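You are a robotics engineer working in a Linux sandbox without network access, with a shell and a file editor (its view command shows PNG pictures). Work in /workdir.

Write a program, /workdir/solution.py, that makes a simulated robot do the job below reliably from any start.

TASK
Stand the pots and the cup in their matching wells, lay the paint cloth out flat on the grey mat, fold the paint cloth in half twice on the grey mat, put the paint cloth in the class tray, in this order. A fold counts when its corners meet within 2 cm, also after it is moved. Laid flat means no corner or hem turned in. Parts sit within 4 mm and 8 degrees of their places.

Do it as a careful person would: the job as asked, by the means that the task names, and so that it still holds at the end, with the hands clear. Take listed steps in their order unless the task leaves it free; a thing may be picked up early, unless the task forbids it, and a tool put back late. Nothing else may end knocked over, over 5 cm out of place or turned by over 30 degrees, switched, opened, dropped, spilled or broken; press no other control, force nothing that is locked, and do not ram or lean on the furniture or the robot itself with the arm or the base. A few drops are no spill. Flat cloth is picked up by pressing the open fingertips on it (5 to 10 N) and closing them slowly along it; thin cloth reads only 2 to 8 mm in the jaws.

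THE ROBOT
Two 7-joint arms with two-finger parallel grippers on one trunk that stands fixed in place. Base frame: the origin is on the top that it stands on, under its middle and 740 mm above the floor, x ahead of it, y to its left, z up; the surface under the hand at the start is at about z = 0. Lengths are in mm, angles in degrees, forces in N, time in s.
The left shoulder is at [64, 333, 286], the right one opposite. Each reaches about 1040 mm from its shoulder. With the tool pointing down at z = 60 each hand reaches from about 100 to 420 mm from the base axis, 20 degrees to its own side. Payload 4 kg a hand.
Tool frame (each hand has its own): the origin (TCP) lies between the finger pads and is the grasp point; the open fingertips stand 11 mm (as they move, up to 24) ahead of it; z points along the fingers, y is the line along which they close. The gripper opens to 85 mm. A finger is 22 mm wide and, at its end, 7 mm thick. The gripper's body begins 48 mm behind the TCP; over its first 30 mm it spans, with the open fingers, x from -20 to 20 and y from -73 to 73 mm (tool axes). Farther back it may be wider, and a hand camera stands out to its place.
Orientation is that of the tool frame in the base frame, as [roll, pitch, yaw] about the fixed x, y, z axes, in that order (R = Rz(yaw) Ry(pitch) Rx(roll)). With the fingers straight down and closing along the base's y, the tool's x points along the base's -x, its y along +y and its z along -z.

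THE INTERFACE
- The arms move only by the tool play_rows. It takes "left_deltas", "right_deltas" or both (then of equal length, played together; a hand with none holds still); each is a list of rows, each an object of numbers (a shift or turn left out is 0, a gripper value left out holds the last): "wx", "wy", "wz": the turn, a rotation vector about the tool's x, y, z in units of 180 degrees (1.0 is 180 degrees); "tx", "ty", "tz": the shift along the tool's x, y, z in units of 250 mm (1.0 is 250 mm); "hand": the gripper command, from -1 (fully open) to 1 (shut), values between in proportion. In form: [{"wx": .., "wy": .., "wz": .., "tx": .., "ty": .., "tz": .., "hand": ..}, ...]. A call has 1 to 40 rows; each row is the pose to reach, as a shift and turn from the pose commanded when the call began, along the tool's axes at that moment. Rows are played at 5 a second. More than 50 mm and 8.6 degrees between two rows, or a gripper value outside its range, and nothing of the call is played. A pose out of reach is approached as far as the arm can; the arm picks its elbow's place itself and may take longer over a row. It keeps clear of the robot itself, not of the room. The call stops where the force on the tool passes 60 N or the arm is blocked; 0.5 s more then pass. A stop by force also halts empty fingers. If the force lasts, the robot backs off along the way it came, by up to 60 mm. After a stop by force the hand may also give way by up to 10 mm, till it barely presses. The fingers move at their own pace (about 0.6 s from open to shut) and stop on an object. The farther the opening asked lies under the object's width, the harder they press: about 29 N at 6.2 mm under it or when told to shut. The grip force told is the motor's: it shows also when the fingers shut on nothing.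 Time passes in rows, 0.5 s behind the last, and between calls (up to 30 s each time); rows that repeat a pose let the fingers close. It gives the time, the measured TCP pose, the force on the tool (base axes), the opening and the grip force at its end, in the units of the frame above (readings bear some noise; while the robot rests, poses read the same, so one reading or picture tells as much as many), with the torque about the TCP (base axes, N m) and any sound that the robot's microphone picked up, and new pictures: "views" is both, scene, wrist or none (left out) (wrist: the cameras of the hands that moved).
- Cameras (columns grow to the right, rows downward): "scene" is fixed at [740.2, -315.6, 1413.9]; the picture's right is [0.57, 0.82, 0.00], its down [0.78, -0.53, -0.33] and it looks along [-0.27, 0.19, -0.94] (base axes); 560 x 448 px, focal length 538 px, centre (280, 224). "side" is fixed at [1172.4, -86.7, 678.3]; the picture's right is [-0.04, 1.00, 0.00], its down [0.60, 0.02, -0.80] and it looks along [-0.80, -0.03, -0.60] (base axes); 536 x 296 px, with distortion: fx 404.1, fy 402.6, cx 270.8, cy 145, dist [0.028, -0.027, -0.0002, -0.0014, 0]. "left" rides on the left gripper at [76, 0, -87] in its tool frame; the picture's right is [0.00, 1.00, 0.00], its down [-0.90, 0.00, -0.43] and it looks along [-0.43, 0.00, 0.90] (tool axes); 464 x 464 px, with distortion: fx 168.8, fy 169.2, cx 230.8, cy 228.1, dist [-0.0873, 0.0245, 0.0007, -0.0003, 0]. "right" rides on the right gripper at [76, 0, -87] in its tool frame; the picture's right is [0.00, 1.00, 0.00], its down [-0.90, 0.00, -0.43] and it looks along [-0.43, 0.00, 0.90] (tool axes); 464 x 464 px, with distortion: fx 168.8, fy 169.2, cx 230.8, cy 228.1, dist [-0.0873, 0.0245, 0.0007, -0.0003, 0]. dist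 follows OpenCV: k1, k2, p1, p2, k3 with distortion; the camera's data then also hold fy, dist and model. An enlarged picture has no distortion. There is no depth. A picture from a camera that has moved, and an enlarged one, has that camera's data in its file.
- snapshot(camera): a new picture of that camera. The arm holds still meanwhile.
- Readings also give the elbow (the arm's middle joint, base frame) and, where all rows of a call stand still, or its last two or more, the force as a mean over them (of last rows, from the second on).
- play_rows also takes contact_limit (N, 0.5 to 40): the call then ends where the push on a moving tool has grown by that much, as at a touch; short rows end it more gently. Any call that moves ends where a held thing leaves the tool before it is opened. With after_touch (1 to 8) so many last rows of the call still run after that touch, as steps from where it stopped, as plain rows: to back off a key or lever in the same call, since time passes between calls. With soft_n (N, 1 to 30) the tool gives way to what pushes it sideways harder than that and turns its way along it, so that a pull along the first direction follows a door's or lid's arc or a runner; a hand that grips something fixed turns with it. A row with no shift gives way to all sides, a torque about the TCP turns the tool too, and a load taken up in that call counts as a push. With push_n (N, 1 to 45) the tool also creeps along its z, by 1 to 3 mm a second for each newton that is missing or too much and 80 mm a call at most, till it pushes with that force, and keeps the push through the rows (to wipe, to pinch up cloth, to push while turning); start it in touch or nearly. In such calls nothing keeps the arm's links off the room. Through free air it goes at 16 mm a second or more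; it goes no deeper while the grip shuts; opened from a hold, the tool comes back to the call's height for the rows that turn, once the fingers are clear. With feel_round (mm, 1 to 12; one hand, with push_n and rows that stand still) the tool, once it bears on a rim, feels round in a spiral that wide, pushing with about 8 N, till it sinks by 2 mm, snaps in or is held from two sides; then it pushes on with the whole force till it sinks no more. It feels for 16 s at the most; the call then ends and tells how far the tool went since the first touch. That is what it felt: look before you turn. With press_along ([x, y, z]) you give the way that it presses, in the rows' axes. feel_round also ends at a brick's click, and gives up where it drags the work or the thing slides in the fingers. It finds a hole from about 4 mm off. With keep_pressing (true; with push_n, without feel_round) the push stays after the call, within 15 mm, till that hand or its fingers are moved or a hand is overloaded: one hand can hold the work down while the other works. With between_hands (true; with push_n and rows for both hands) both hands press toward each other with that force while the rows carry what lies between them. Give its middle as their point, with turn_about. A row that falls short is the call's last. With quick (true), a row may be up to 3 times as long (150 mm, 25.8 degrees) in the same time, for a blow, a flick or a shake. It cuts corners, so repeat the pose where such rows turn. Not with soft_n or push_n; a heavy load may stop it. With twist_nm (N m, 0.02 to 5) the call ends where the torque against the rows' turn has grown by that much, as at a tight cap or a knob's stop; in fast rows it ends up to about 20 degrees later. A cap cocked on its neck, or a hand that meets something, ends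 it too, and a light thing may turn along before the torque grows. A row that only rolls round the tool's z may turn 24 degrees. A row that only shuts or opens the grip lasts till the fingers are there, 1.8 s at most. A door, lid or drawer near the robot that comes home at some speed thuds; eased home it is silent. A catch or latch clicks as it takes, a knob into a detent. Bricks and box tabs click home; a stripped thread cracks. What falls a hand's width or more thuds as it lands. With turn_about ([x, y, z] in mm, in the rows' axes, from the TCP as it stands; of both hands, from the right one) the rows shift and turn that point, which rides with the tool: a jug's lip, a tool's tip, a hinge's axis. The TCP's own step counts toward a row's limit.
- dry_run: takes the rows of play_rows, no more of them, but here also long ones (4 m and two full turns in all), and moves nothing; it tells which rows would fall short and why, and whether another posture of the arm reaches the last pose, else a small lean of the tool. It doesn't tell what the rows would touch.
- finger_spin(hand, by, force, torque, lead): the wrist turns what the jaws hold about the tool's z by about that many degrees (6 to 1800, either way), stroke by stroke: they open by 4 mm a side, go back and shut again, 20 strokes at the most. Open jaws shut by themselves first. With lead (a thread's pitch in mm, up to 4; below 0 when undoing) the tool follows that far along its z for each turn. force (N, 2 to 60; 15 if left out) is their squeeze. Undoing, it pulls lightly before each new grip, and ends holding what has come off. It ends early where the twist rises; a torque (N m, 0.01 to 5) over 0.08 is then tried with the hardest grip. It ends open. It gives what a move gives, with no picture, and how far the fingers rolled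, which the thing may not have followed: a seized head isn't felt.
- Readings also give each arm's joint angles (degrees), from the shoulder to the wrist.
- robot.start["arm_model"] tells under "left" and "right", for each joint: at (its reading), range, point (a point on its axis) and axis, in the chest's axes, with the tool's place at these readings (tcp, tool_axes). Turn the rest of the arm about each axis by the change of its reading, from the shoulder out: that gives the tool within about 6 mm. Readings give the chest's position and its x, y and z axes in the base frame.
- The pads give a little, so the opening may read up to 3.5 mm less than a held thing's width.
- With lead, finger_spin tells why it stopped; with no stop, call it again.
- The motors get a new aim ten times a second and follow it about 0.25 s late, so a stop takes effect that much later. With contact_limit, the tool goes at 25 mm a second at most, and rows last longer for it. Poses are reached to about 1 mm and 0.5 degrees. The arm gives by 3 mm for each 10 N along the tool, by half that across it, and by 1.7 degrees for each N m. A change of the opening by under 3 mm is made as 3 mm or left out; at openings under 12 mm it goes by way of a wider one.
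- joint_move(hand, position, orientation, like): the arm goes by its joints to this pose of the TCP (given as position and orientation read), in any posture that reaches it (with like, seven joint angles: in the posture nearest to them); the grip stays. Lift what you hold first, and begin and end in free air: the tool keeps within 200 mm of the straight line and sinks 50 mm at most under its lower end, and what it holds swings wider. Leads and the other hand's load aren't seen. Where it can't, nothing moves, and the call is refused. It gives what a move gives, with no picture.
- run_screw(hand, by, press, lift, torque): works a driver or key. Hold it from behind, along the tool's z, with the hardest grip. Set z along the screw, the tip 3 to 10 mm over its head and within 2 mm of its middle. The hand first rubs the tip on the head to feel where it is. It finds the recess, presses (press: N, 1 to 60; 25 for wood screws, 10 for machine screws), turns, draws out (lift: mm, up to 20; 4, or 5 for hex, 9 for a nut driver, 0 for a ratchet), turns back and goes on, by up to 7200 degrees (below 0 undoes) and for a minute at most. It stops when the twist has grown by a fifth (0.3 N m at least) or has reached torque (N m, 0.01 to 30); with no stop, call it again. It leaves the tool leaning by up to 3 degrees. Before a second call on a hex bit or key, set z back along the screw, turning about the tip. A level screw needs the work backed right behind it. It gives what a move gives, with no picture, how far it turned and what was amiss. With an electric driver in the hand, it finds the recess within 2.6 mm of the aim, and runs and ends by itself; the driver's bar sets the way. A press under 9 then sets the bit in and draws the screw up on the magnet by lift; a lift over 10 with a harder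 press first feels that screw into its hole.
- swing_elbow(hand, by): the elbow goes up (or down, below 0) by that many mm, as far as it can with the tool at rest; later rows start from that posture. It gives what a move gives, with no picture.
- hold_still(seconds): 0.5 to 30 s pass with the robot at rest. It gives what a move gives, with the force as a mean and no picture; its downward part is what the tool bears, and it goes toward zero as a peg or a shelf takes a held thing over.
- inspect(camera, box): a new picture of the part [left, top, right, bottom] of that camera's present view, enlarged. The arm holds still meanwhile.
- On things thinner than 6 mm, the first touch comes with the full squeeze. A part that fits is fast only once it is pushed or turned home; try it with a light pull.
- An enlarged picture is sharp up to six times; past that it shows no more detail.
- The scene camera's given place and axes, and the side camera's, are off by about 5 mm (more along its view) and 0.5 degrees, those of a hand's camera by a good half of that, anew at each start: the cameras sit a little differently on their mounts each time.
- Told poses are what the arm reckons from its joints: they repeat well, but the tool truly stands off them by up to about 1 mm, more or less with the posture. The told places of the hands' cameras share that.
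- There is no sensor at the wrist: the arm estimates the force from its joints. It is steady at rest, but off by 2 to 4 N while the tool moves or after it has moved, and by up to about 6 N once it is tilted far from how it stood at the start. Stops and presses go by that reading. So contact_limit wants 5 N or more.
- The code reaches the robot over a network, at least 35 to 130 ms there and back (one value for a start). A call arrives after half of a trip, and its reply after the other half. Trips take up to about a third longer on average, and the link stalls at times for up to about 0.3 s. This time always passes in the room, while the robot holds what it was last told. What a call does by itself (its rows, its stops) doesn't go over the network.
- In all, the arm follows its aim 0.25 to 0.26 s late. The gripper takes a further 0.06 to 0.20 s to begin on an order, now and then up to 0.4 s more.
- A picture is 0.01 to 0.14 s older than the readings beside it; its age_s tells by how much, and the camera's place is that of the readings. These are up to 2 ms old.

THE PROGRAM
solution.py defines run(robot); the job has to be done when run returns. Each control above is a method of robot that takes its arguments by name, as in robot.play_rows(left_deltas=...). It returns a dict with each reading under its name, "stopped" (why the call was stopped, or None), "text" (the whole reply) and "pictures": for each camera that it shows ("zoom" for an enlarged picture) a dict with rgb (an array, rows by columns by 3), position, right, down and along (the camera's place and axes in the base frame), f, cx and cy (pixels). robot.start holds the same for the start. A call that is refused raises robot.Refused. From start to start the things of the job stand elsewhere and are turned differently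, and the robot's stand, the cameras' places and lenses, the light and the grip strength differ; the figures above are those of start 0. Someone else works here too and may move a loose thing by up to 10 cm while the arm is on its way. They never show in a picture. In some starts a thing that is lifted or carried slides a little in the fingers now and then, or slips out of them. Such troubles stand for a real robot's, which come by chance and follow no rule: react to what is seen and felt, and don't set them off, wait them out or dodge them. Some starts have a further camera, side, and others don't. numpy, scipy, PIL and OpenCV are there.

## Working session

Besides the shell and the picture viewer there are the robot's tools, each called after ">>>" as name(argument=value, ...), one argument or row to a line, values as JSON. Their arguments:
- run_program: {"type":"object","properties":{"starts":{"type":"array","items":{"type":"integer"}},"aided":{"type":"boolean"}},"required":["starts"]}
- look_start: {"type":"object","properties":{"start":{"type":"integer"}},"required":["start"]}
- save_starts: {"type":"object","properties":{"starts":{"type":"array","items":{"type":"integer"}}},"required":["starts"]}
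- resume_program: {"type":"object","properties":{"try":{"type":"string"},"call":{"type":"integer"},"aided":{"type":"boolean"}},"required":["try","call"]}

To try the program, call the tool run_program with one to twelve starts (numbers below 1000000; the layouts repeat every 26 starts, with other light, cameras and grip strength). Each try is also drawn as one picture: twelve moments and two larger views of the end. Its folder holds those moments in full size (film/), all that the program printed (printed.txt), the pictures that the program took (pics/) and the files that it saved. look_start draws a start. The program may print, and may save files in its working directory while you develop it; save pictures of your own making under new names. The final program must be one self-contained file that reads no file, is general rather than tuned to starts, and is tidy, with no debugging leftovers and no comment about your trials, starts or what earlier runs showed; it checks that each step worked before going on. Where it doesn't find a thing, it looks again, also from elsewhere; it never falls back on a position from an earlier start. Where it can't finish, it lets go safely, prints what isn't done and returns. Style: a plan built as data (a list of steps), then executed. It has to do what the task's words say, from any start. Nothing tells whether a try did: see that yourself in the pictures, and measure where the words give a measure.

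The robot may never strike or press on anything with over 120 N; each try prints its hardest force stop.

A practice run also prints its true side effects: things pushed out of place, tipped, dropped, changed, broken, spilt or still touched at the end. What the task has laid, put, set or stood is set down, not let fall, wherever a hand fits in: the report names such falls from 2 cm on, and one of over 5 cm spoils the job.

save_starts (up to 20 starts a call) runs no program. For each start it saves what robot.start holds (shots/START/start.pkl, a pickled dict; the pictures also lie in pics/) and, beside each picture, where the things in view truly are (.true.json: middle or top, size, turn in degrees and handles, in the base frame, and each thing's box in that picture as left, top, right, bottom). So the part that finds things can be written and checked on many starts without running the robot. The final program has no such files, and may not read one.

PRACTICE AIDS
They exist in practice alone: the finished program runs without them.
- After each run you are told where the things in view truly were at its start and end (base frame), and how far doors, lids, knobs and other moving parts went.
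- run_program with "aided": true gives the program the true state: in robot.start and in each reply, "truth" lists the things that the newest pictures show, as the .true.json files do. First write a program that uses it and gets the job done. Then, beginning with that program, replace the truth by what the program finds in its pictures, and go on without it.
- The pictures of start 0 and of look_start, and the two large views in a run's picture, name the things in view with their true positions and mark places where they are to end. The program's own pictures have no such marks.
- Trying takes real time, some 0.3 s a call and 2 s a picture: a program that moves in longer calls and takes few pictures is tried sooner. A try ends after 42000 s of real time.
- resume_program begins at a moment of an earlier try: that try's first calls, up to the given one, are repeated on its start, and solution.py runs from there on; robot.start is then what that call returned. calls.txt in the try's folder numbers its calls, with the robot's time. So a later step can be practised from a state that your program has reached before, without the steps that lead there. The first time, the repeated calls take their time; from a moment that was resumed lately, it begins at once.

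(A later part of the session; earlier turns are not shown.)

```bash
cd /workdir && grep -v '^     \.' runs/008_start4/log.txt | grep -v 'dry:' | cut -c1-230 | head -70
```

```text
survey blue pot [ 296. -154.] 0.97 [293.0, -147.0, 22.0]
survey cup [ 545. -130.] 1.18 [548.0, -127.0, 30.0]
survey yellow pot [ 239. -223.] 0.97 [237.0, -220.0, 22.0]
survey black pot [ 125. -181.] 0.93 [120.0, -176.0, 22.0]
survey red pot [ 434. -127.] 0.95 [435.0, -122.0, 22.0]
survey white pot [ 374. -136.] 0.97 [376.0, -131.0, 22.0]
tray [ 495.64 -314.04] -0.01 ['black', 'blue', 'red', 'yellow', 'white'] [-2.66  1.52  0.2  -0.11  0.15  0.07] 0.3408417267038999
  try right 270 0 0 13 Goal(point=array([ 405.61802959, -407.41916196,   52.        ]), yaw=269.98716946646095, slope=0, in_well=True) 0.3
  sight cup 0.99 [ 548.2 -128.4   30. ] 0.97 [548.0, -127.0, 30.0]
  over goal [ 405.6 -407.4   52. ] [405.0, -407.0, 61.0]
  dots [0.16 0.23 0.35 0.41]
  insert height 1.7
  tray check 5 [[0.1, 0.5], [0.1, 0.5]]
  seated? cup [0.5 1.9] 0.81 [406.0, -406.0, 36.0]
  try right 270 -32 0 13 Goal(point=array([ 403.62734534, -365.81871513,   36.        ]), yaw=269.98716946646095, slope=0, in_well=True) 16.6
  sight black pot 0.94 [ 120.8 -178.8   22. ] 1.26 [120.0, -176.0, 22.0]
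  over goal [ 403.6 -365.8   36. ] [405.0, -364.0, 88.0]
  dots [0.08 0.23 0.46]
       ! stopped in row 13 (right hand): the force on the tool changed by as much as was asked; the commanded pose now lies on the row's line, as far along as the tool got
  insert height 1.48
  tray check 5 [[-0.2, 0.2], [0.3, 0.2]]
  seated? black pot [1.7 0.8] 1.03 [404.0, -363.0, 28.0]
  try right 270 -4 0 13 Goal(point=array([ 403.63585487, -327.81871608,   36.        ]), yaw=269.98716946646095, slope=0, in_well=True) 3.9
  sight blue pot 0.98 [ 294.3 -148.    22. ] 1.15 [293.0, -147.0, 22.0]
  over goal [ 403.6 -327.8   36. ] [404.0, -328.0, 51.0]
  dots [0.19 0.34 0.5  0.45]
  insert height 1.83
  tray check 5 [[-0.6, 0.2], [0.6, 0.2]]
  seated? blue pot [1.4 0.2] 1.18 [404.0, -327.0, 28.0]
  try right 240 0 0 13 Goal(point=array([ 403.6443644 , -289.81871704,   36.        ]), yaw=269.98716946646095, slope=0, in_well=True) 2.4
  sight red pot 0.99 [ 436.6 -123.4   22. ] 1.08 [435.0, -122.0, 22.0]
  over goal [ 403.6 -289.8   36. ] [404.0, -291.0, 52.0]
  dots [0.93 0.18 0.16]
       ! stopped in row 6 (right hand): the force on the tool changed by as much as was asked; the commanded pose now lies on the row's line, as far along as the tool got
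  insert height 2.3
  tray check 5 [[-1.2, -0.0], [0.2, -0.0]]
  seated? red pot [ 1.8 -1.1] 1.09 [404.0, -289.0, 28.0]
  try right 250 -24 0 13 Goal(point=array([ 403.48184555, -251.64397867,   36.        ]), yaw=269.4746192284015, slope=0, in_well=True) 14.5
  sight yellow pot 0.93 [ 238.1 -219.6   22. ] 1.06 [237.0, -220.0, 22.0]
  over goal [ 403.5 -251.6   36. ] [403.0, -251.0, 76.0]
  dots [0.66 0.33]
       ! stopped in row 10 (right hand): the force on the tool changed by as much as was asked; the commanded pose now lies on the row's line, as far along as the tool got
       ! stopped in row 3 (right hand): the force on the tool changed by as much as was asked; the commanded pose now lies on the row's line, as far along as the tool got
       ! stopped in row 3 (right hand): the force on the tool changed by as much as was asked; the commanded pose now lies on the row's line, as far along as the tool got
       ! stopped in row 3 (right hand): the force on the tool changed by as much as was asked; the commanded pose now lies on the row's line, as far along as the tool got
  insert height 15.72
       ! the right tool went since the first touch: [6.2, 2.1, -5.5]
  tray check 5 [[6.8, -6.5], [4.2, -6.5]]
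  seated? yellow pot [ 1.3 11.3] 0.8 [409.0, -252.0, 37.0]
  examine yellow pot 3 Lie(centre=array([ 408.56241573, -254.56966307,   38.92629939]), axis=array([0.07280672, 0.36420034, 0.92847041]), score=0.9852027935647386) [409.0, -252.0, 37.0]
  try right 79 0 22 13 Goal(point=array([348.44107449, -11.19354838,  22.        ]), yaw=77.86268765754004, slope=0, in_well=False) 101.2
  over goal [348.4 -11.2  22. ] [347.0, -8.0, 32.0]
       ! stopped in row 4 (right hand): the force on the tool changed by as much as was asked; the commanded pose now lies on the row's line, as far along as the tool got
       ! stopped in row 2 (right hand): the force on the tool changed by as much as was asked; the commanded pose now lies on the row's line, as far along as the tool got
       ! stopped in row 2 (right hand): the held thing left the tool; the commanded pose is now the measured one
       ! stopped in row 2 (right hand): the force on the tool changed by as much as was asked; the commanded pose now lies on the row's line, as far along as the tool got
  examine yellow pot 3 Lie(centre=array([347.90035881, -10.28510132,  21.84243696]), axis=array([0.04071271, 0.0025972 , 0.99916752]), score=1.1212211746796146) [348.0, -9.0, 22.0]
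  try right 270 0 0 13 Goal(point=array([ 408.34151165, -258.54103195,   36.        ]), yaw=270.43981438723415, slope=0, in_well=True) 1.5
  over goal [ 408.3 -258.5   36. ] [407.0, -258.0, 75.0]
  dots []
  tray check 3 [[-11.2, 1.8], [-0.4, 0.5]]
       ! stopped in row 12 (right hand): the force on the tool changed by as much as was asked; the commanded pose now lies on the row's line, as far along as the tool got
       ! stopped in row 2 (right hand): the force on the tool changed by as much as was asked; the commanded pose now lies on the row's line, as far along as the tool got
       ! stopped in row 2 (right hand): the force on the tool changed by as much as was asked; the commanded pose now lies on the row's line, as far along as the tool got
       ! stopped in row 2 (right hand): the force on the tool changed by as much as was asked; the commanded pose now lies on the row's line, as far along as the tool got
  insert height 16.5
       ! the right tool went since the first touch: [-0.7, -4.5, -14.1]
       ! stopped in row 2 (right hand): it sank and bears again, or is held from two sides; the commanded pose is now the measured one
  seated? yellow pot [ 2.9 -7.8] 0.85 [403.0, -258.0, 28.0]
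  examine yellow pot 3 Lie(centre=array([ 402.64651462, -257.14855797,   28.38700516]), axis=array([ 0.05206346, -0.15887938,  0.98592431]), score=0.8902469120477455) [403.0, -258.0, 28.0]
```

View /workdir/runs/008_start4/film.png

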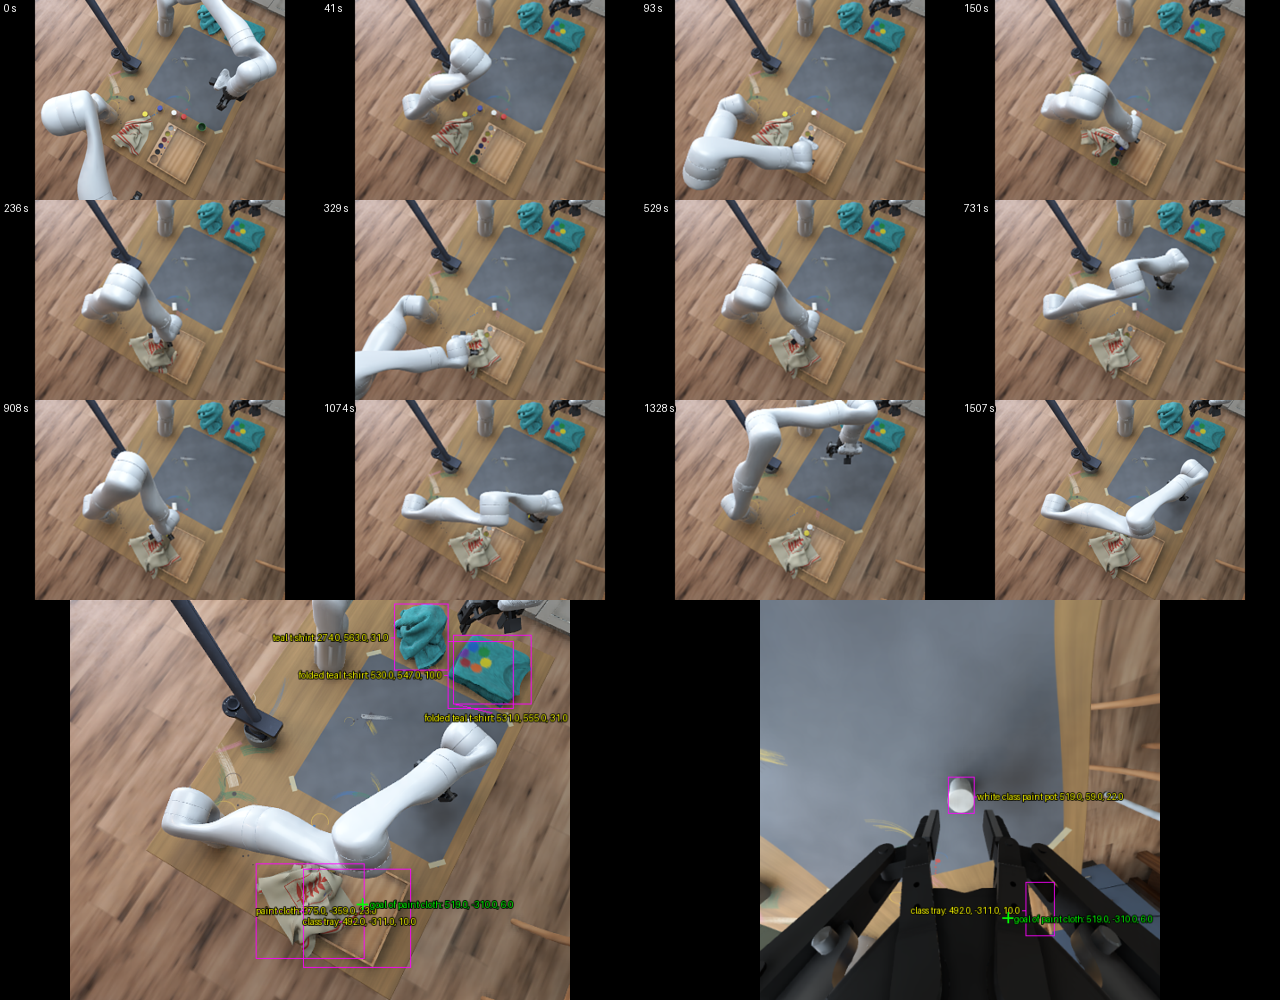

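```bash
cd /workdir && grep -n -A14 'try right 250 -24' runs/008_start4/log.txt | cut -c1-200 | head -30; ls runs/008_start4/pics | head -60 | tr '\n' ' '
```

```text
82:  try right 250 -24 0 13 Goal(point=array([ 403.48184555, -251.64397867,   36.        ]), yaw=269.4746192284015, slope=0, in_well=True) 14.5
83-   dry: every row is in reach
84-     . t=95.7 R355 r:[240.4,-217.4,94.0] F[1,0,-2] g44.6 q[17,33,-39,127,32,56,-11] right
85-  sight yellow pot 0.93 [ 238.1 -219.6   22. ] 1.06 [237.0, -220.0, 22.0]
86-     . t=96.5 R358 r:[239.9,-215.0,73.7] F[1,-1,-2] g44.6 q[19,36,-37,128,35,53,-13] 
87-     . t=98.5 R368 r:[239.8,-214.8,41.7] F[2,-1,-2] g44.6 q[22,41,-34,129,40,48,-19] 
88-     . t=100.0 R384 r:[240.4,-214.8,42.4] F[2,-1,-1] g29.2 q[22,41,-34,129,40,48,-19] 
89-     . t=102.4 R413 r:[403.4,-246.1,96.0] F[1,-1,-1] g29.5 q[5,39,-38,112,47,63,18] right
90-  over goal [ 403.5 -251.6   36. ] [403.0, -251.0, 76.0]
91-  dots [0.66 0.33]
92-     . t=105.1 R448 r:[404.0,-244.2,61.4] F[1,0,1] g29.5 q[8,43,-35,113,50,59,14] 
93-       ! stopped in row 10 (right hand): the force on the tool changed by as much as was asked; the commanded pose now lies on the row's line, as far along as the tool got
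94-     . t=106.3 R466 r:[404.0,-244.9,61.6] F[3,0,2] g29.5 q[8,43,-35,114,51,59,13] 
95-       ! stopped in row 3 (right hand): the force on the tool changed by as much as was asked; the commanded pose now lies on the row's line, as far along as the tool got
96-     . t=107.4 R485 r:[403.9,-244.9,61.5] F[2,1,1] g29.5 q[8,43,-34,114,50,59,14] 
000_left.json 000_left.png 000_right.json 000_right.png 000_scene.json 000_scene.png 000_side.json 000_side.png 001_left.json 001_left.png 001_right.json 001_right.png 002_left.json 002_left.png 002_right.json 002_right.png 004_right.json 004_right.png 005_right.json 005_right.png 007_right.json 007_right.png 008_right.json 008_right.png 011_right.json 011_right.png 016_right.json 016_right.png 020_right.json 020_right.png 022_right.json 022_right.png 027_right.json 027_right.png 033_right.json 033_right.png 035_right.json 035_right.png 040_right.json 040_right.png 044_right.json 044_right.png 047_right.json 047_right.png 052_right.json 052_right.png 057_right.json 057_right.png 060_right.json 060_right.png 065_right.json 065_right.png 074_right.json 074_right.png 076_right.json 076_right.png 079_right.json 079_right.png 081_right.json 081_right.png 
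```

```bash
cd /workdir && cd runs/008_start4/pics && python3 ../../../tile.py /workdir/v/a.png 3 1 001_right.png 002_right.png 057_right.png 060_right.png 065_right.png 074_right.png; cat /workdir/tile.py
```

```text
import sys,cv2,numpy as np
# tile.py out cols scale files...
out,cols,sc=sys.argv[1],int(sys.argv[2]),float(sys.argv[3]); F=sys.argv[4:]
ims=[cv2.imread(f) for f in F]
ims=[cv2.resize(i,None,fx=sc,fy=sc,interpolation=cv2.INTER_AREA if sc<1 else cv2.INTER_CUBIC) for i in ims]
H=max(i.shape[0] for i in ims);W=max(i.shape[1] for i in ims)
rows=(len(ims)+cols-1)//cols
M=np.zeros((rows*H,cols*W,3),np.uint8)
for k,(i,f) in enumerate(zip(ims,F)):
    cv2.putText(i,f.split('/')[-1][:-4],(3,14),0,0.45,(0,255,255),1)
    M[k//cols*H:k//cols*H+i.shape[0],k%cols*W:k%cols*W+i.shape[1]]=i
cv2.imwrite(out,M)
```

View /workdir/v/a.png

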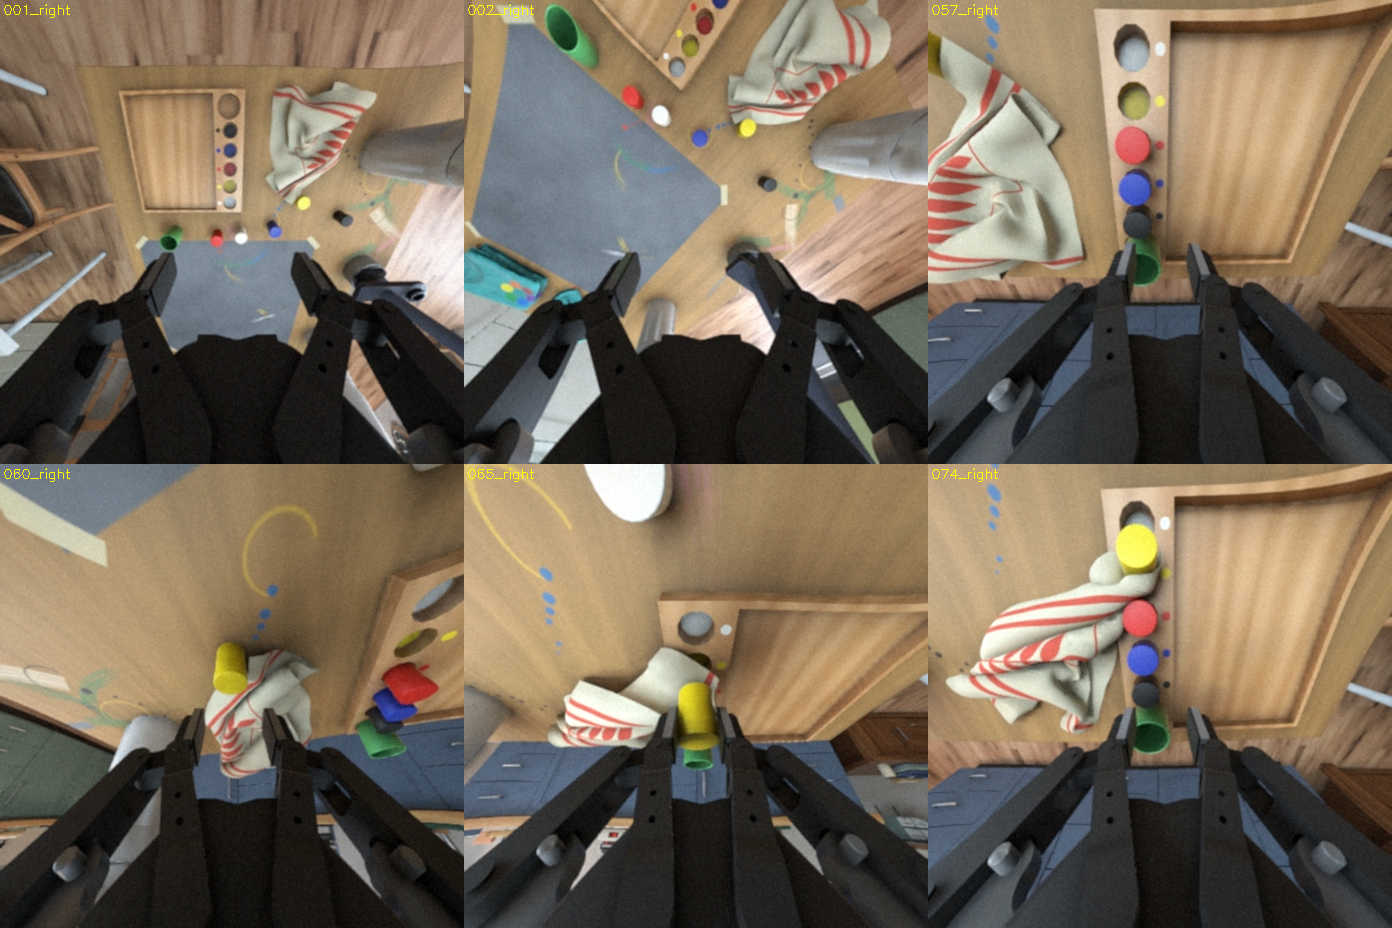

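```bash
cd /workdir && for s in 7 22 1; do echo == $s; grep -v '^     \.' runs/008_start$s/log.txt | grep -v 'dry: every\|survey\|changed by as much' | sed 's/Goal(point=array//; s/Lie(centre=array//; s/\([0-9]\.[0-9][0-9]\)[0-9]*/\1/g; s/  */ /g' | cut -c1-170 ; done
```

```text
== 7
tray [ 494.94 -363.37] 0.0 ['black', 'blue', 'red', 'yellow', 'white'] [ 2.59 -0. -1.64 0.3 -0.12 -0.05] 0.29
 try right 270 0 0 13 ([ 404.94, -456.77, 52. ]), yaw=270.00, slope=0, in_well=True) 0.3
 sight cup 0.99 [ 500.8 -189.5 30. ] 1.02 [500.0, -189.0, 30.0]
 over goal [ 404.9 -456.8 52. ] [403.0, -456.0, 58.0]
 dots [0.26 0.34 0.52 0.61]
 insert height 2.6
 tray check 5 [[0.3, 0.2], [0.3, 0.2]]
 seated? cup [0.1 1.2] 0.81 [405.0, -456.0, 36.0]
 try right 230 -16 0 13 ([ 402.94 , -415.17, 36. ]), yaw=270.00, slope=0, in_well=True) 12.6
 sight black pot 0.94 [ 246.7 -204.4 22. ] 1.34 [246.0, -204.0, 22.0]
 over goal [ 402.9 -415.2 36. ] [402.0, -416.0, 52.0]
 dots [0.13 0.4 0.69 1.18]
 insert height 1.9
 tray check 5 [[0.7, -0.3], [0.6, -0.3]]
 seated? black pot [ 1.3 -0.4] 1.17 [403.0, -416.0, 28.0]
 try right 370 -32 0 13 ([ 402.94, -377.17, 36. ]), yaw=270.00, slope=0, in_well=True) 31.0
 dry: right hand would fall short: row 10, 11, 12, 13, 14, 15, 16, 17, 18 (row 10: the arm would meet the robot's body; short by 42.0 mm and 8.0 degrees; an
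 try right 190 24 0 13 ([ 402.94, -377.17, 36. ]), yaw=270.00, slope=0, in_well=True) 32.6
 dry: right hand would fall short: row 10, 11, 12, 13, 14, 15 (row 10: the arm would meet the robot's body; short by 31.0 mm and 4.0 degrees; another postur
 try right 190 24 0 13 ([ 402.94, -377.17, 36. ]), yaw=270.00, slope=0, in_well=True) 32.6
 dry: right hand would fall short: row 9, 10, 11, 12, 13, 14, 15 (row 9: the arm would meet the robot's body; short by 12.0 mm and 1.0 degrees; another post
 try right 410 8 0 13 ([ 402.94, -377.17, 36. ]), yaw=270.00, slope=0, in_well=True) 33.7
 dry: right hand would fall short: row 12 (row 12: the arm would meet the robot's body; short by 45.0 mm and 13.0 degrees; another posture of the arm reache
 try right 380 -48 0 13 ([ 402.94, -377.17, 36. ]), yaw=270.00, slope=0, in_well=True) 35.1
 dry: right hand would fall short: row 8, 9, 10, 11, 12, 13, 14, 15, 16, 17, 18 (row 8: the arm would meet the robot's body; short by 17.0 mm and 13.0 degre
 try right 220 -24 0 13 ([ 402.94, -377.17, 36. ]), yaw=270.00, slope=0, in_well=True) 36.4
 sight blue pot 0.94 [ -1.5 -115.1 22. ] 1.24 [-2.0, -114.0, 22.0]
 ! stopped in row 19 (right hand): the held thing left the tool; the commanded pose is now the measured one
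 over goal [ 402.9 -377.2 36. ] [426.0, -201.0, 15.0]
 DROPPED
 dry: right hand would fall short: row 6, 7 (row 6: joint 6 at its end (1 is at the shoulder); short by 71.0 mm and 25.0 degrees; another posture of the arm
 dry: right hand would fall short: row 6, 7 (row 6: joint 4 at its end (1 is at the shoulder); short by 110.0 mm and 292.0 degrees; another posture of the a
 examine blue pot 2 ([439.25, 541.07 , 24.75]), axis=array([ 0.17 , -0.41, 0.89]), score=0.62) [450.0, -125.0, 15.0]
 ! right hand out of reach, approached as far as the arm can: row 2 (row 2: the arm would meet the other arm; short by 28.0 mm and 0.0 degrees)
 ! right hand out of reach, approached as far as the arm can: row 1 (row 1: the arm would meet the other arm; short by 27.0 mm and 0.0 degrees)
 ! right hand out of reach, approached as far as the arm can: row 1 (row 1: the arm would meet the other arm; short by 27.0 mm and 0.0 degrees)
 tray check 5 [[-0.2, -0.9], [0.1, -0.9]]
 seated? blue pot [0.5 0.4] 0.7 [450.0, -125.0, 15.0]
 examine blue pot 3 ([ 4.07e+02, -3.81e+02, -1.33e-01]), axis=array([-0.22, 0.19, 0.95]), score=0.94) [450.0, -125.0, 15.0]
 dry: right hand would fall short: row 7, 8 (row 7: joint 6, 7 at its end (1 is at the shoulder); short by 1.0 mm and 24.0 degrees; another posture of the a
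 examine blue pot 3 ([ 450.04, -126.05, 14.29]), axis=array([ 0.96, -0.25, 0.00]), score=1.21) [450.0, -125.0, 15.0]
 try right 165 -24 -90 17 ([525.59, 25.54, 22. ]), yaw=157.36, slope=0, in_well=False) 123.2
 over goal [525.6 25.5 22. ] [526.0, 26.0, 34.0]
 examine blue pot 3 ([526.19, 24.54, 22.89]), axis=array([-0.01, -0.00, -0.99]), score=1.07) [527.0, 26.0, 22.0]
 try right 320 -24 -180 17 ([345.59, 25.90 , 14.7 ]), yaw=321.25, slope=-90.0, in_well=False) 221.9
 over goal [345.6 25.9 14.7] [344.0, 26.0, 37.0]
 examine blue pot 3 ([346.29, 29.07, 13.68]), axis=array([ 0.79 , -0.61, -0.01]), score=1.16) [347.0, 30.0, 15.0]
 try right 142 -24 -91 17 ([345.59, 25.90 , 22. ]), yaw=141.25, slope=0, in_well=False) 121.9
 over goal [345.6 25.9 22. ] [345.0, 27.0, 35.0]
 examine blue pot 3 ([345.35, 25.14, 20.74]), axis=array([ 0.02, -0.00, 0.99]), score=1.13) [346.0, 26.0, 22.0]
 try right 270 0 0 13 ([ 402.78, -378.01, 36. ]), yaw=269.88, slope=0, in_well=True) 3.3
 ! stopped in row 17 (right hand): the held thing left the tool; the commanded pose is now the measured one
 over goal [ 402.8 -378. 36. ] [409.0, -329.0, 42.0]
 DROPPED
 tray check 5 [[-0.3, 0.2], [-0.1, 0.2]]
 seated? blue pot [-0.1 0.5] 0.69 [409.0, -329.0, 42.0]
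 examine blue pot 3 ([ 409.01, -330.45, 40.70]), axis=array([0.00, 0.01, 0.99]), score=1.23) [409.0, -329.0, 42.0]
 try right 270 0 0 13 ([ 402.78, -378.01, 36. ]), yaw=269.88, slope=0, in_well=True) 1.5
 over goal [ 402.8 -378. 36. ] [402.0, -377.0, 54.0]
 dots [0.21 0.14 0.54 1.08]
 insert height 0.9
 tray check 5 [[-0.3, 0.3], [-0.1, 0.3]]
 seated? blue pot [0.8 0.7] 1.24 [403.0, -377.0, 28.0]
 try right 270 0 0 13 ([ 402.86 , -340.01, 36. ]), yaw=269.88, slope=0, in_well=True) 0.0
 sight red pot 0.98 [ 604.5 -163.1 22. ] 1.16 [605.0, -163.0, 22.0]
 over goal [ 402.9 -340. 36. ] [402.0, -339.0, 52.0]
 dots [0.33 0.61 0.39]
 insert height 1.6
 tray check 5 [[-0.5, -0.1], [-0.5, -0.1]]
 seated? red pot [ 1. -0.4] 1.09 [403.0, -339.0, 28.0]
 try right 120 4 0 13 ([ 402.93, -302.01, 36. ]), yaw=89.88, slope=0, in_well=True) 10.1
 dry: right hand would fall short: row 16, 17 (row 16: joint 6, 7 at its end (1 is at the shoulder); short by 3.0 mm and 3.0 degrees; another posture of the
 try right 200 -8 0 13 ([ 402.93, -302.01, 36. ]), yaw=269.88, slope=0, in_well=True) 10.7
 sight yellow pot 0.95 [117.4 -45.8 22. ] 0.97 [117.0, -45.0, 22.0]
 over goal [ 402.9 -302. 36. ] [403.0, -302.0, 54.0]
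 dots [1.84 0.92 0.32]
 insert height 2.23
 tray check 4 [[-0.7, 0.0], [0.4, 0.0]]
 seated? yellow pot [ 1.1 -1.5] 0.83 [403.0, -302.0, 28.0]
 try right 250 -24 0 13 ([ 403.01, -264.01, 36. ]), yaw=269.88, slope=0, in_well=True) 15.8
 sight white pot 0.86 [ 184.5 -191.2 22. ] 0.98 [185.0, -190.0, 22.0]
 over goal [ 403. -264. 36.] [403.0, -262.0, 52.0]
 dots [1.61]
 insert height 2.02
 tray check 5 [[-0.7, 0.3], [0.7, 0.2]]
 seated? white pot [0.1 0.2] 0.92 [403.0, -263.0, 28.0]
POTS DONE 6
== 22
tray [ 446.74 -462.98] 0.0 ['black', 'blue', 'red', 'yellow', 'white'] [-1.49 -0.36 -1.26 -0.03 -0.2 -0.03] 0.42
 try right 270 0 0 13 ([ 356.73, -556.38, 52. ]), yaw=270.00, slope=0, in_well=True) 0.3
 sight cup 1.0 [ 481. -289.8 30. ] 0.94 [479.0, -290.0, 30.0]
 over goal [ 356.7 -556.4 52. ] [355.0, -557.0, 60.0]
 dots [0.53 0.59 0.66 0.81]
 insert height 11.8
 tray check 3 [[-0.4, 0.2], [0.2, 0.2]]
 seated? cup [-8.9 -2.6] 0.56 [351.0, -557.0, 40.0]
 examine cup 3 ([ 352.91, -557.54, 39.01]), axis=array([-0.28, -0.05, 0.95 ]), score=0.98) [351.0, -557.0, 40.0]
 try right 11 0 -17 13 ([ 476.73, -152.98, 30. ]), yaw=53.01, slope=0, in_well=False) 102.3
 over goal [ 476.7 -153. 30. ] [476.0, -157.0, 47.0]
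 examine cup 3 ([ 473.63, -160.46, 28.74]), axis=array([0.00, 0.02 , 0.99]), score=0.94) [473.0, -159.0, 30.0]
 try right 270 0 0 13 ([ 356.73, -556.38, 52. ]), yaw=270.00, slope=0, in_well=True) 0.9
 over goal [ 356.7 -556.4 52. ] [354.0, -554.0, 63.0]
 dots [0.52 0.49 0.63 0.69]
 insert height 0.4
 tray check 3 [[0.9, 0.8], [1.0, 0.8]]
 seated? cup [0.6 1. ] 0.84 [357.0, -555.0, 36.0]
 try right 270 0 0 13 ([ 355.67, -513.93, 36. ]), yaw=269.96, slope=0, in_well=True) 0.0
 sight black pot 0.98 [ 590.5 -275.6 22. ] 1.17 [589.0, -275.0, 22.0]
 over goal [ 355.7 -513.9 36. ] [356.0, -514.0, 52.0]
 dots [0.41 0.29 0.36 0.14 0.25]
 insert height 1.1
 tray check 4 [[-0.5, -0.2], [0.7, -0.2]]
 seated? black pot [2.2 0.3] 1.05 [356.0, -514.0, 28.0]
 try right 230 -32 0 13 ([ 355.69, -475.93, 36. ]), yaw=269.96, slope=0, in_well=True) 23.4
 sight blue pot 0.94 [ -9.1 -162.6 22. ] 1.15 [-9.0, -161.0, 22.0]
 over goal [ 355.7 -475.9 36. ] [355.0, -476.0, 77.0]
 dots [1.23 0.96 1.19 1.49]
 insert height 2.68
 tray check 4 [[-1.3, -0.4], [0.7, -0.5]]
 seated? blue pot [ 2.3 -0.1] 1.11 [356.0, -475.0, 28.0]
 try right 270 0 0 13 ([ 355.41, -438.07, 36. ]), yaw=269.21, slope=0, in_well=True) 1.9
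 sight red pot 0.98 [ 362.3 -266.6 22. ] 1.11 [361.0, -266.0, 22.0]
 over goal [ 355.4 -438.1 36. ] [356.0, -438.0, 51.0]
 dots [1.06 0.24 1.07]
 insert height 2.3
 tray check 4 [[0.1, -0.2], [-0.2, -0.2]]
 seated? red pot [2. 0.] 0.92 [355.0, -437.0, 28.0]
 try right 210 -48 0 13 ([ 355.94, -400.07, 36. ]), yaw=269.21, slope=0, in_well=True) 29.0
 sight yellow pot 0.87 [ 139.9 -287.5 22. ] 1.06 [139.0, -286.0, 22.0]
 over goal [ 355.9 -400.1 36. ] [355.0, -401.0, 63.0]
 dots [0.6 0.67]
 insert height 16.1
 ! the right tool went since the first touch: [0.3, -1.3, -12.3]
 ! stopped in row 2 (right hand): it sank and bears again, or is held from two sides; the commanded pose is now the measured one
 tray check 4 [[0.5, -0.9], [0.4, -0.9]]
 seated? yellow pot [ 0.9 -1.3] 0.68 [355.0, -401.0, 28.0]
 examine yellow pot 3 ([ 356.35, -400.99, 28.85]), axis=array([ 0.03, -0.04, 0.99]), score=0.99) [355.0, -401.0, 28.0]
 try right 90 0 0 21 ([ 356.33, -400.95, 36. ]), yaw=89.25, slope=0, in_well=True) 20.3
 over goal [ 356.3 -401. 36. ] [356.0, -400.0, 52.0]
 dots [0.83 0.31 1.93 1.33]
 insert height 2.9
 tray check 5 [[0.8, -0.0], [-0.3, -0.0]]
 seated? yellow pot [ 1.4 -0.4] 0.99 [356.0, -400.0, 28.0]
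 try right 60 16 0 13 ([ 356.82, -362.95, 36. ]), yaw=89.25, slope=0, in_well=True) 16.2
 sight white pot 1.0 [ 277.6 -278.5 22. ] 1.13 [277.0, -277.0, 22.0]
 over goal [ 356.8 -363. 36. ] [356.0, -362.0, 51.0]
 dots [1.45 1.24 1.04 1.71]
 insert height 2.0
 tray check 5 [[1.4, 0.4], [1.6, 0.4]]
 seated? white pot [-0.1 -0.2] 0.8 [357.0, -362.0, 28.0]
POTS DONE 6
== 1
tray [ 494.63 -313.15] -0.01 ['black', 'blue', 'red', 'yellow', 'white'] [ 2.61 -0.39 -3.98 0.23 -0. -0. ] 0.62
 try right 270 0 0 13 ([ 404.60 , -406.52, 52. ]), yaw=269.98, slope=0, in_well=True) 0.3
 sight cup 0.99 [ 563.9 -134.8 30. ] 1.04 [565.0, -134.0, 30.0]
 over goal [ 404.6 -406.5 52. ] [403.0, -406.0, 60.0]
 dots [0.25 0.15 0.05 0.12]
 insert height 1.9
 tray check 4 [[-0.2, -0.1], [0.4, -0.1]]
 seated? cup [-0.7 1.7] 0.83 [405.0, -405.0, 36.0]
 try right 270 0 0 13 ([ 402.61, -364.92, 36. ]), yaw=269.98, slope=0, in_well=True) 0.1
 sight black pot 0.97 [ 321. -133.8 22. ] 1.39 [322.0, -134.0, 22.0]
 over goal [ 402.6 -364.9 36. ] [402.0, -365.0, 52.0]
 dots [0.82 0.52 0.54 0.35]
 insert height 2.2
 tray check 4 [[-0.8, -0.1], [0.7, -0.1]]
 seated? black pot [0.7 1.2] 1.16 [403.0, -364.0, 28.0]
 try right 270 0 0 13 ([ 402.17, -326.79, 36. ]), yaw=269.41, slope=0, in_well=True) 0.0
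 sight blue pot 0.97 [ 410.5 -154.7 22. ] 1.2 [411.0, -154.0, 22.0]
 over goal [ 402.2 -326.8 36. ] [401.0, -325.0, 53.0]
 dots [0.21 0.45 0.89 1.66]
 insert height 2.1
 tray check 3 [[-0.3, 0.1], [-0.1, 0.1]]
 seated? blue pot [0.3 1. ] 1.23 [402.0, -325.0, 28.0]
 try right 250 -8 0 13 ([ 402.57, -288.79, 36. ]), yaw=269.41, slope=0, in_well=True) 13.4
 sight red pot 0.95 [ 67.3 -90.1 22. ] 1.23 [68.0, -90.0, 22.0]
 try right 110 8 0 13 ([ 402.57, -288.79, 36. ]), yaw=89.41, slope=0, in_well=True) 19.0
 sight red pot 0.99 [ 67.9 -90.8 22. ] 1.13 [68.0, -90.0, 22.0]
 over goal [ 402.6 -288.8 36. ] [402.0, -287.0, 53.0]
 dots [1.08 1.53]
 insert height 2.23
 tray check 5 [[-0.1, 0.4], [-1.1, 0.4]]
 seated? red pot [ 1.2 -0.2] 1.19 [402.0, -288.0, 28.0]
 try right 80 16 0 13 ([ 402.06, -250.51, 36. ]), yaw=89.78, slope=0, in_well=True) 13.5
 sight yellow pot 1.0 [ 237.4 -199.9 22. ] 1.08 [238.0, -199.0, 22.0]
 over goal [ 402.1 -250.5 36. ] [402.0, -248.0, 53.0]
 dots [0.16 0.42 1.37]
 insert height 1.8
 tray check 5 [[-0.5, 0.4], [-0.3, 0.4]]
 seated? yellow pot [0.3 0.3] 1.09 [402.0, -248.0, 28.0]
 try right 180 -24 0 21 ([ 402.20, -212.51, 36. ]), yaw=269.78, slope=0, in_well=True) 81.6
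 dry: right hand would fall short: row 10, 11 (row 10: joint 6, 7 at its end (1 is at the shoulder); short by 13.0 mm and 40.0 degrees; another posture of t
 try right 150 -24 0 13 ([ 402.20, -212.51, 36. ]), yaw=89.78, slope=0, in_well=True) 83.5
 sight white pot 0.49 [ 68.9 -227.5 22. ] 0.4 [107.0, -225.0, 22.0]
 examine white pot 3 ([ 238.85, -355.90, 55.03 ]), axis=array([0.04, 0.19, 0.98]), score=0.57) [107.0, -225.0, 22.0]
 examine white pot 3 ([ -18.41, -348.75, 87.74]), axis=array([-0.97, 0.23, 0.07]), score=0.46) [107.0, -225.0, 22.0]
 ! right hand out of reach, approached as far as the arm can: row 6 (row 6: the arm would meet the robot's body; short by 14.0 mm and 5.0 degrees)
 ! right hand out of reach, approached as far as the arm can: row 2 (row 2: the arm would meet the robot's body; short by 15.0 mm and 8.0 degrees)
 ! right hand out of reach, approached as far as the arm can: row 2 (row 2: the arm would meet the robot's body; short by 22.0 mm and 8.0 degrees)
 ! right hand out of reach, approached as far as the arm can: row 9 (row 9: joint 1 at its end (1 is at the shoulder); short by 16.0 mm and 1.0 degrees)
 ! right hand out of reach, approached as far as the arm can: row 2 (row 2: joint 1 at its end (1 is at the shoulder); short by 19.0 mm and 1.0 degrees)
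 ! right hand out of reach, approached as far as the arm can: row 2 (row 2: joint 1 at its end (1 is at the shoulder); short by 29.0 mm and 2.0 degrees)
 seated? white pot [-1. 0.6] 0.6 [107.0, -225.0, 22.0]
 dry: right hand would fall short: row 2, 3, 4, 5, 6, 7 (row 2: joint 1 at its end (1 is at the shoulder); short by 57.0 mm and 2.0 degrees; another posture
 dry: right hand would fall short: row 2, 3, 4, 5, 6, 7 (row 2: joint 1 at its end (1 is at the shoulder); short by 53.0 mm and 5.0 degrees; another posture
 dry: right hand would fall short: row 2, 3, 4, 5, 6, 7 (row 2: joint 1 at its end (1 is at the shoulder); short by 62.0 mm and 6.0 degrees; another posture
 dry: right hand would fall short: row 2, 3, 4, 5, 6, 7, 8 (row 2: joint 1 at its end (1 is at the shoulder); short by 47.0 mm and 10.0 degrees; another pos
 dry: right hand would fall short: row 2, 3, 4, 5, 6, 7, 9, 10 (row 2: joint 1 at its end (1 is at the shoulder); short by 67.0 mm and 4.0 degrees; another 
 dry: right hand would fall short: row 2, 3, 4, 5, 6, 7, 8 (row 2: joint 1 at its end (1 is at the shoulder); short by 43.0 mm and 16.0 degrees; another pos
 dry: right hand would fall short: row 2, 3, 4, 5, 6, 8, 9, 10 (row 2: joint 1 at its end (1 is at the shoulder); short by 58.0 mm and 6.0 degrees; another 
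 dry: right hand would fall short: row 2, 3, 4, 5, 6, 7, 8, 9 (row 2: joint 1 at its end (1 is at the shoulder); short by 83.0 mm and 8.0 degrees; another p
 dry: right hand would fall short: row 2, 3, 4, 5, 6, 7, 8 (row 2: joint 1 at its end (1 is at the shoulder); short by 38.0 mm and 22.0 degrees; another pos
 examine white pot 0 None [107.0, -225.0, 22.0]
 ! right hand out of reach, approached as far as the arm can: row 17 (row 17: joint 1, 3 at its end (1 is at the shoulder); short by 27.0 mm and 8.0 degrees)
 examine white pot 3 ([ 105.02, -225.89, 21.56]), axis=array([0.00, 0.01, 0.99 ]), score=0.90) [107.0, -225.0, 22.0]
 try right 270 -40 0 13 ([ 402.20, -212.51, 36. ]), yaw=269.78, slope=0, in_well=True) 22.3
 over goal [ 402.2 -212.5 36. ] [403.0, -212.0, 55.0]
 dots [0.43]
 insert height 1.64
 ! right hand out of reach, approached as far as the arm can: row 7 (row 7: joint 1, 3 at its end (1 is at the shoulder); short by 14.0 mm and 4.0 degrees)
 tray check 5 [[-1.1, 0.6], [-0.2, 0.6]]
 seated? white pot [-0.7 0.4] 0.89 [402.0, -211.0, 28.0]
POTS DONE 6
```

```bash
cd /workdir && grep -h 'survey' runs/008_start*/log.txt | grep white | head -12;  grep survey runs/008_start1/log.txt; cd runs/008_start1/pics && ls *_right.png | tr '\n' ' ' && python3 ../../../tile.py /workdir/v/a.png 3 1 001_right.png 002_right.png $(ls *_right.png | sed -n 24p)
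```

```text
survey white pot [ 239. -358.] 0.86 [107.0, -225.0, 22.0]
survey white pot [ -88. -382.] 0.74 [107.0, -225.0, 22.0]
survey white pot [ 413. -370.] 0.64 [107.0, -225.0, 22.0]
survey white pot [ 104. -226.] 0.77 [107.0, -225.0, 22.0]
survey white pot [308. -73.] 0.95 [305.0, -75.0, 22.0]
survey white pot [ 110. -136.] 0.87 [115.0, -137.0, 22.0]
survey white pot [ 281. -139.] 0.97 [280.0, -138.0, 22.0]
survey white pot [ 275. -277.] 0.96 [277.0, -277.0, 22.0]
survey white pot [  11. -196.] 0.8 [21.0, -197.0, 22.0]
survey white pot [ 374. -136.] 0.97 [376.0, -131.0, 22.0]
survey white pot [ 359. -103.] 0.91 [361.0, -94.0, 15.0]
survey white pot [ -76. -376.] 0.67 [396.0, -214.0, 28.0]
survey yellow pot [ 242. -196.] 0.84 [238.0, -199.0, 22.0]
survey blue pot [ 410. -151.] 0.95 [411.0, -154.0, 22.0]
survey black pot [ 323. -130.] 0.88 [322.0, -134.0, 22.0]
survey cup [ 560. -130.] 1.15 [565.0, -134.0, 30.0]
survey red pot [ 83. -94.] 0.82 [68.0, -90.0, 22.0]
survey white pot [ 239. -358.] 0.86 [107.0, -225.0, 22.0]
survey white pot [ -88. -382.] 0.74 [107.0, -225.0, 22.0]
survey white pot [ 413. -370.] 0.64 [107.0, -225.0, 22.0]
survey white pot [ 104. -226.] 0.77 [107.0, -225.0, 22.0]
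000_right.png 001_right.png 002_right.png 004_right.png 005_right.png 007_right.png 008_right.png 011_right.png 016_right.png 020_right.png 022_right.png 027_right.png 031_right.png 034_right.png 039_right.png 044_right.png 047_right.png 049_right.png 054_right.png 060_right.png 062_right.png 067_right.png 071_right.png 075_right.png 077_right.png 080_right.png 082_right.png 084_right.png 086_right.png 088_right.png 091_right.png 093_right.png 095_right.png 096_right.png 097_right.png 098_right.png 100_right.png 101_right.png 111_right.png 113_right.png 114_right.png 116_right.png 119_right.png 121_right.png 127_right.png 131_right.png 
```

View /workdir/v/a.png

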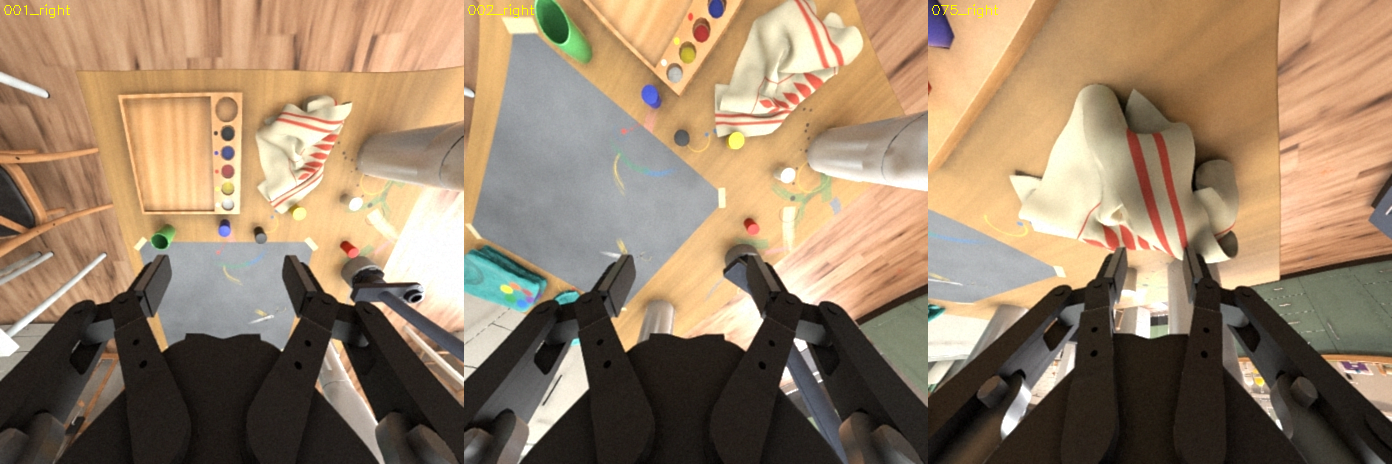

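```bash
cd /workdir
cat src/e3.py; cat src/x_base.py | head -70; ls runs/006_start11/pics runs/005_start10/pics | tr '\n' ' '
```

```text
def run(robot):
    g = Rig(robot)
    C, m = truth(g); mat = np.array(thing(robot.start,'grey mat')[0]['top'])
    d = unit((m-C[3])[:2]); p = C[3][:2] + 25*d
    R = best_yaw('right', at(p,200), [heading(d), heading(d)+180])
    g.jump('right', R); show(g,'r')
    g.jump('left', Pose([380,420,300],270)); show(g,'l')
    pinch(g, {'right':R}, gap=30)
    a = np.array([300, mat[1]-260]); e = np.array([520, mat[1]+60])
    Y = wound('right', Pose(at(e,60), R.yaw+ wrap(heading(a-e)-heading(d))))
    print(R.yaw, Y.yaw)
    g.move({'right':[R.but(z=450), Y.but(p=at(a,450))]}); show(g,'up',['right'])
    g.move({'right':[Y.but(p=at(a,380)), Y.but(p=at(a+(e-a)*0.7,100)), Y.but(p=at(e,35))]}, speed=150); show(g,'laid',['right'])
    g.move({'right':[Y.but(p=at(e,36))]}, gap=50)
    g.move({'right':[Y.but(p=at(e,150)), Y.but(p=[380,mat[1]-330,250])], 'left':[g.pose('left'), Pose([400,mat[1]-20,300],270)]}, gap=85, views='both'); show(g,'look'); truth(g)
import math, time, pickle
import numpy as np, cv2
from scipy.spatial.transform import Rotation as Rot, Slerp

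DOWN = np.diag([-1.0, 1.0, -1.0])
def rz(a): return Rot.from_euler('z', a, degrees=True).as_matrix()
def down(yaw=0.0, tilt=0.0, roll=0.0):
    return rz(yaw) @ Rot.from_euler('y', -tilt, degrees=True).as_matrix() @ Rot.from_euler('x', roll, degrees=True).as_matrix() @ DOWN

class Bot:
    def __init__(s, robot):
        s.r = robot; s.last = robot.start; s.n = 0
    def pose(s, h):
        return np.array(s.last[h + '_position'], float), Rot.from_euler('xyz', s.last[h + '_orientation'], degrees=True).as_matrix()
    def call(s, name, **k):
        r = getattr(s.r, name)(**k)
        if 'left_position' in r: s.last = r
        return r
    def row(s, h, p, R, gap=None):
        p0, R0 = s.pose(h)
        t = R0.T @ (np.asarray(p, float) - p0) / 250
        w = Rot.from_matrix(R0.T @ R).as_rotvec() / math.pi
        d = dict(tx=t[0], ty=t[1], tz=t[2], wx=w[0], wy=w[1], wz=w[2])
        if gap is not None: d['hand'] = float(np.clip(1 - 2 * gap / 85, -1, 1))
        return {k: float(v) for k, v in d.items()}
    def go(s, speed=200, turn=35, hold=0, views=None, opts={}, **T):
        """T: hand -> list of (p,R,gap) waypoints (same count for both hands)"""
        T = {h: (v if isinstance(v, list) else [v]) for h, v in T.items()}
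        cur = {h: s.pose(h) for h in T}; path = {h: [] for h in T}
        for i in range(len(next(iter(T.values())))):
            n = 1; W = {}
            for h in T:
                w = tuple(T[h][i]) + (None,) * 3
                p = cur[h][0] if w[0] is None else np.array(w[0], float); R = cur[h][1] if w[1] is None else w[1]
                W[h] = (p, R, w[2])
                n = max(n, math.ceil(np.linalg.norm(p - cur[h][0]) / (speed / 5)), math.ceil(np.degrees(Rot.from_matrix(cur[h][1].T @ R).magnitude()) / (turn / 5)))
            for h in T:
                p, R, g = W[h]; rv = Rot.from_matrix(cur[h][1].T @ R).as_rotvec()
                for k in range(1, n + 1):
                    path[h].append((cur[h][0] + (p - cur[h][0]) * k / n, cur[h][1] @ Rot.from_rotvec(rv * k / n).as_matrix(), g))
                cur[h] = (p, R)
        for h in T: path[h] += [path[h][-1]] * hold
        return s.play(path, views, **opts)
    def play(s, path, views=None, **opts):
        N = len(next(iter(path.values())))
        for a in range(0, N, 40):
            k = {h + '_deltas': [s.row(h, *w) for w in path[h][a:a + 40]] for h in path}
            if views and a + 40 >= N: k['views'] = views
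            r = s.call('play_rows', **k, **opts)
            if r['stopped']:
                print('stopped:', r['stopped']); break
        return r
    def snap(s, cam): return s.call('snapshot', camera=cam)['pictures'][cam]
    def zoom(s, cam, box): return s.call('inspect', camera=cam, box=[int(b) for b in box])['pictures']['zoom']
    def show(s, tag=''):
        L = s.last
        print(tag, 't', L['t'], *[(h[0], L[h + '_position'], L[h + '_ft_force'], L[h + '_finger_gap'], L[h + '_gripper_force']) for h in ('left', 'right')])
def thing(r, name):
    T = r.get('truth') or []
    if isinstance(T, dict): T = T.get('things', T)
    return [t for t in T if t['name'] == name]
runs/005_start10/pics: 000_left.json 000_left.png 000_right.json 000_right.png 000_scene.json 000_scene.png 000_side.json 000_side.png 008_right.json 008_right.png 014_left.json 014_left.png 014_right.json 014_right.png 014_scene.json 014_scene.png  runs/006_start11/pics: 000_left.json 000_left.png 000_right.json 000_right.png 000_scene.json 000_scene.png 000_side.json 000_side.png 001_left.json 001_left.png 001_right.json 001_right.png 002_left.json 002_left.png 002_right.json 002_right.png 004_scene.json 004_scene.png 005_scene.json 005_scene.png 006_scene.json 006_scene.png 007_scene.json 007_scene.png 008_right.json 008_right.png 009_right.json 009_right.png 010_right.json 010_right.png 012_right.json 012_right.png 014_right.json 014_right.png 017_right.json 017_right.png 018_left.json 018_left.png 018_right.json 018_right.png 020_left.json 020_left.png 020_right.json 020_right.png 021_scene.json 021_scene.png 022_scene.json 022_scene.png 023_scene.json 023_scene.png 024_scene.json 024_scene.png 025_scene.json 025_scene.png 027_right.json 027_right.png 029_right.json 029_right.png 031_left.json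 031_left.png 031_right.json 031_right.png 032_left.json 032_left.png 032_right.json 032_right.png 033_scene.json 033_scene.png 034_scene.json 034_scene.png 035_scene.json 035_scene.png 036_scene.json 036_scene.png 037_scene.json 037_scene.png 039_right.json 039_right.png 041_right.json 041_right.png 043_left.json 043_left.png 043_right.json 043_right.png 044_left.json 044_left.png 044_right.json 044_right.png 046_scene.json 046_scene.png 047_scene.json 047_scene.png 048_scene.json 048_scene.png 049_scene.json 049_scene.png 051_right.json 051_right.png 053_right.json 053_right.png 055_left.json 055_left.png 055_right.json 055_right.png 056_left.json 056_left.png 056_right.json 056_right.png 058_scene.json 058_scene.png 059_scene.json 059_scene.png 060_scene.json 060_scene.png 061_scene.json 061_scene.png 062_scene.json 062_scene.png 064_right.json 064_right.png 066_right.json 066_right.png 068_left.json 068_left.png 068_right.json 068_right.png 069_left.json 069_left.png 069_right.json 069_right.png 071_scene.json 071_scene.png 072_scene.json 072_scene.png 073_scene.json 073_scene.png 074_scene.json 074_scene.png 076_right.json 076_right.png 078_right.json 078_right.png 080_right.json 080_right.png 
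```

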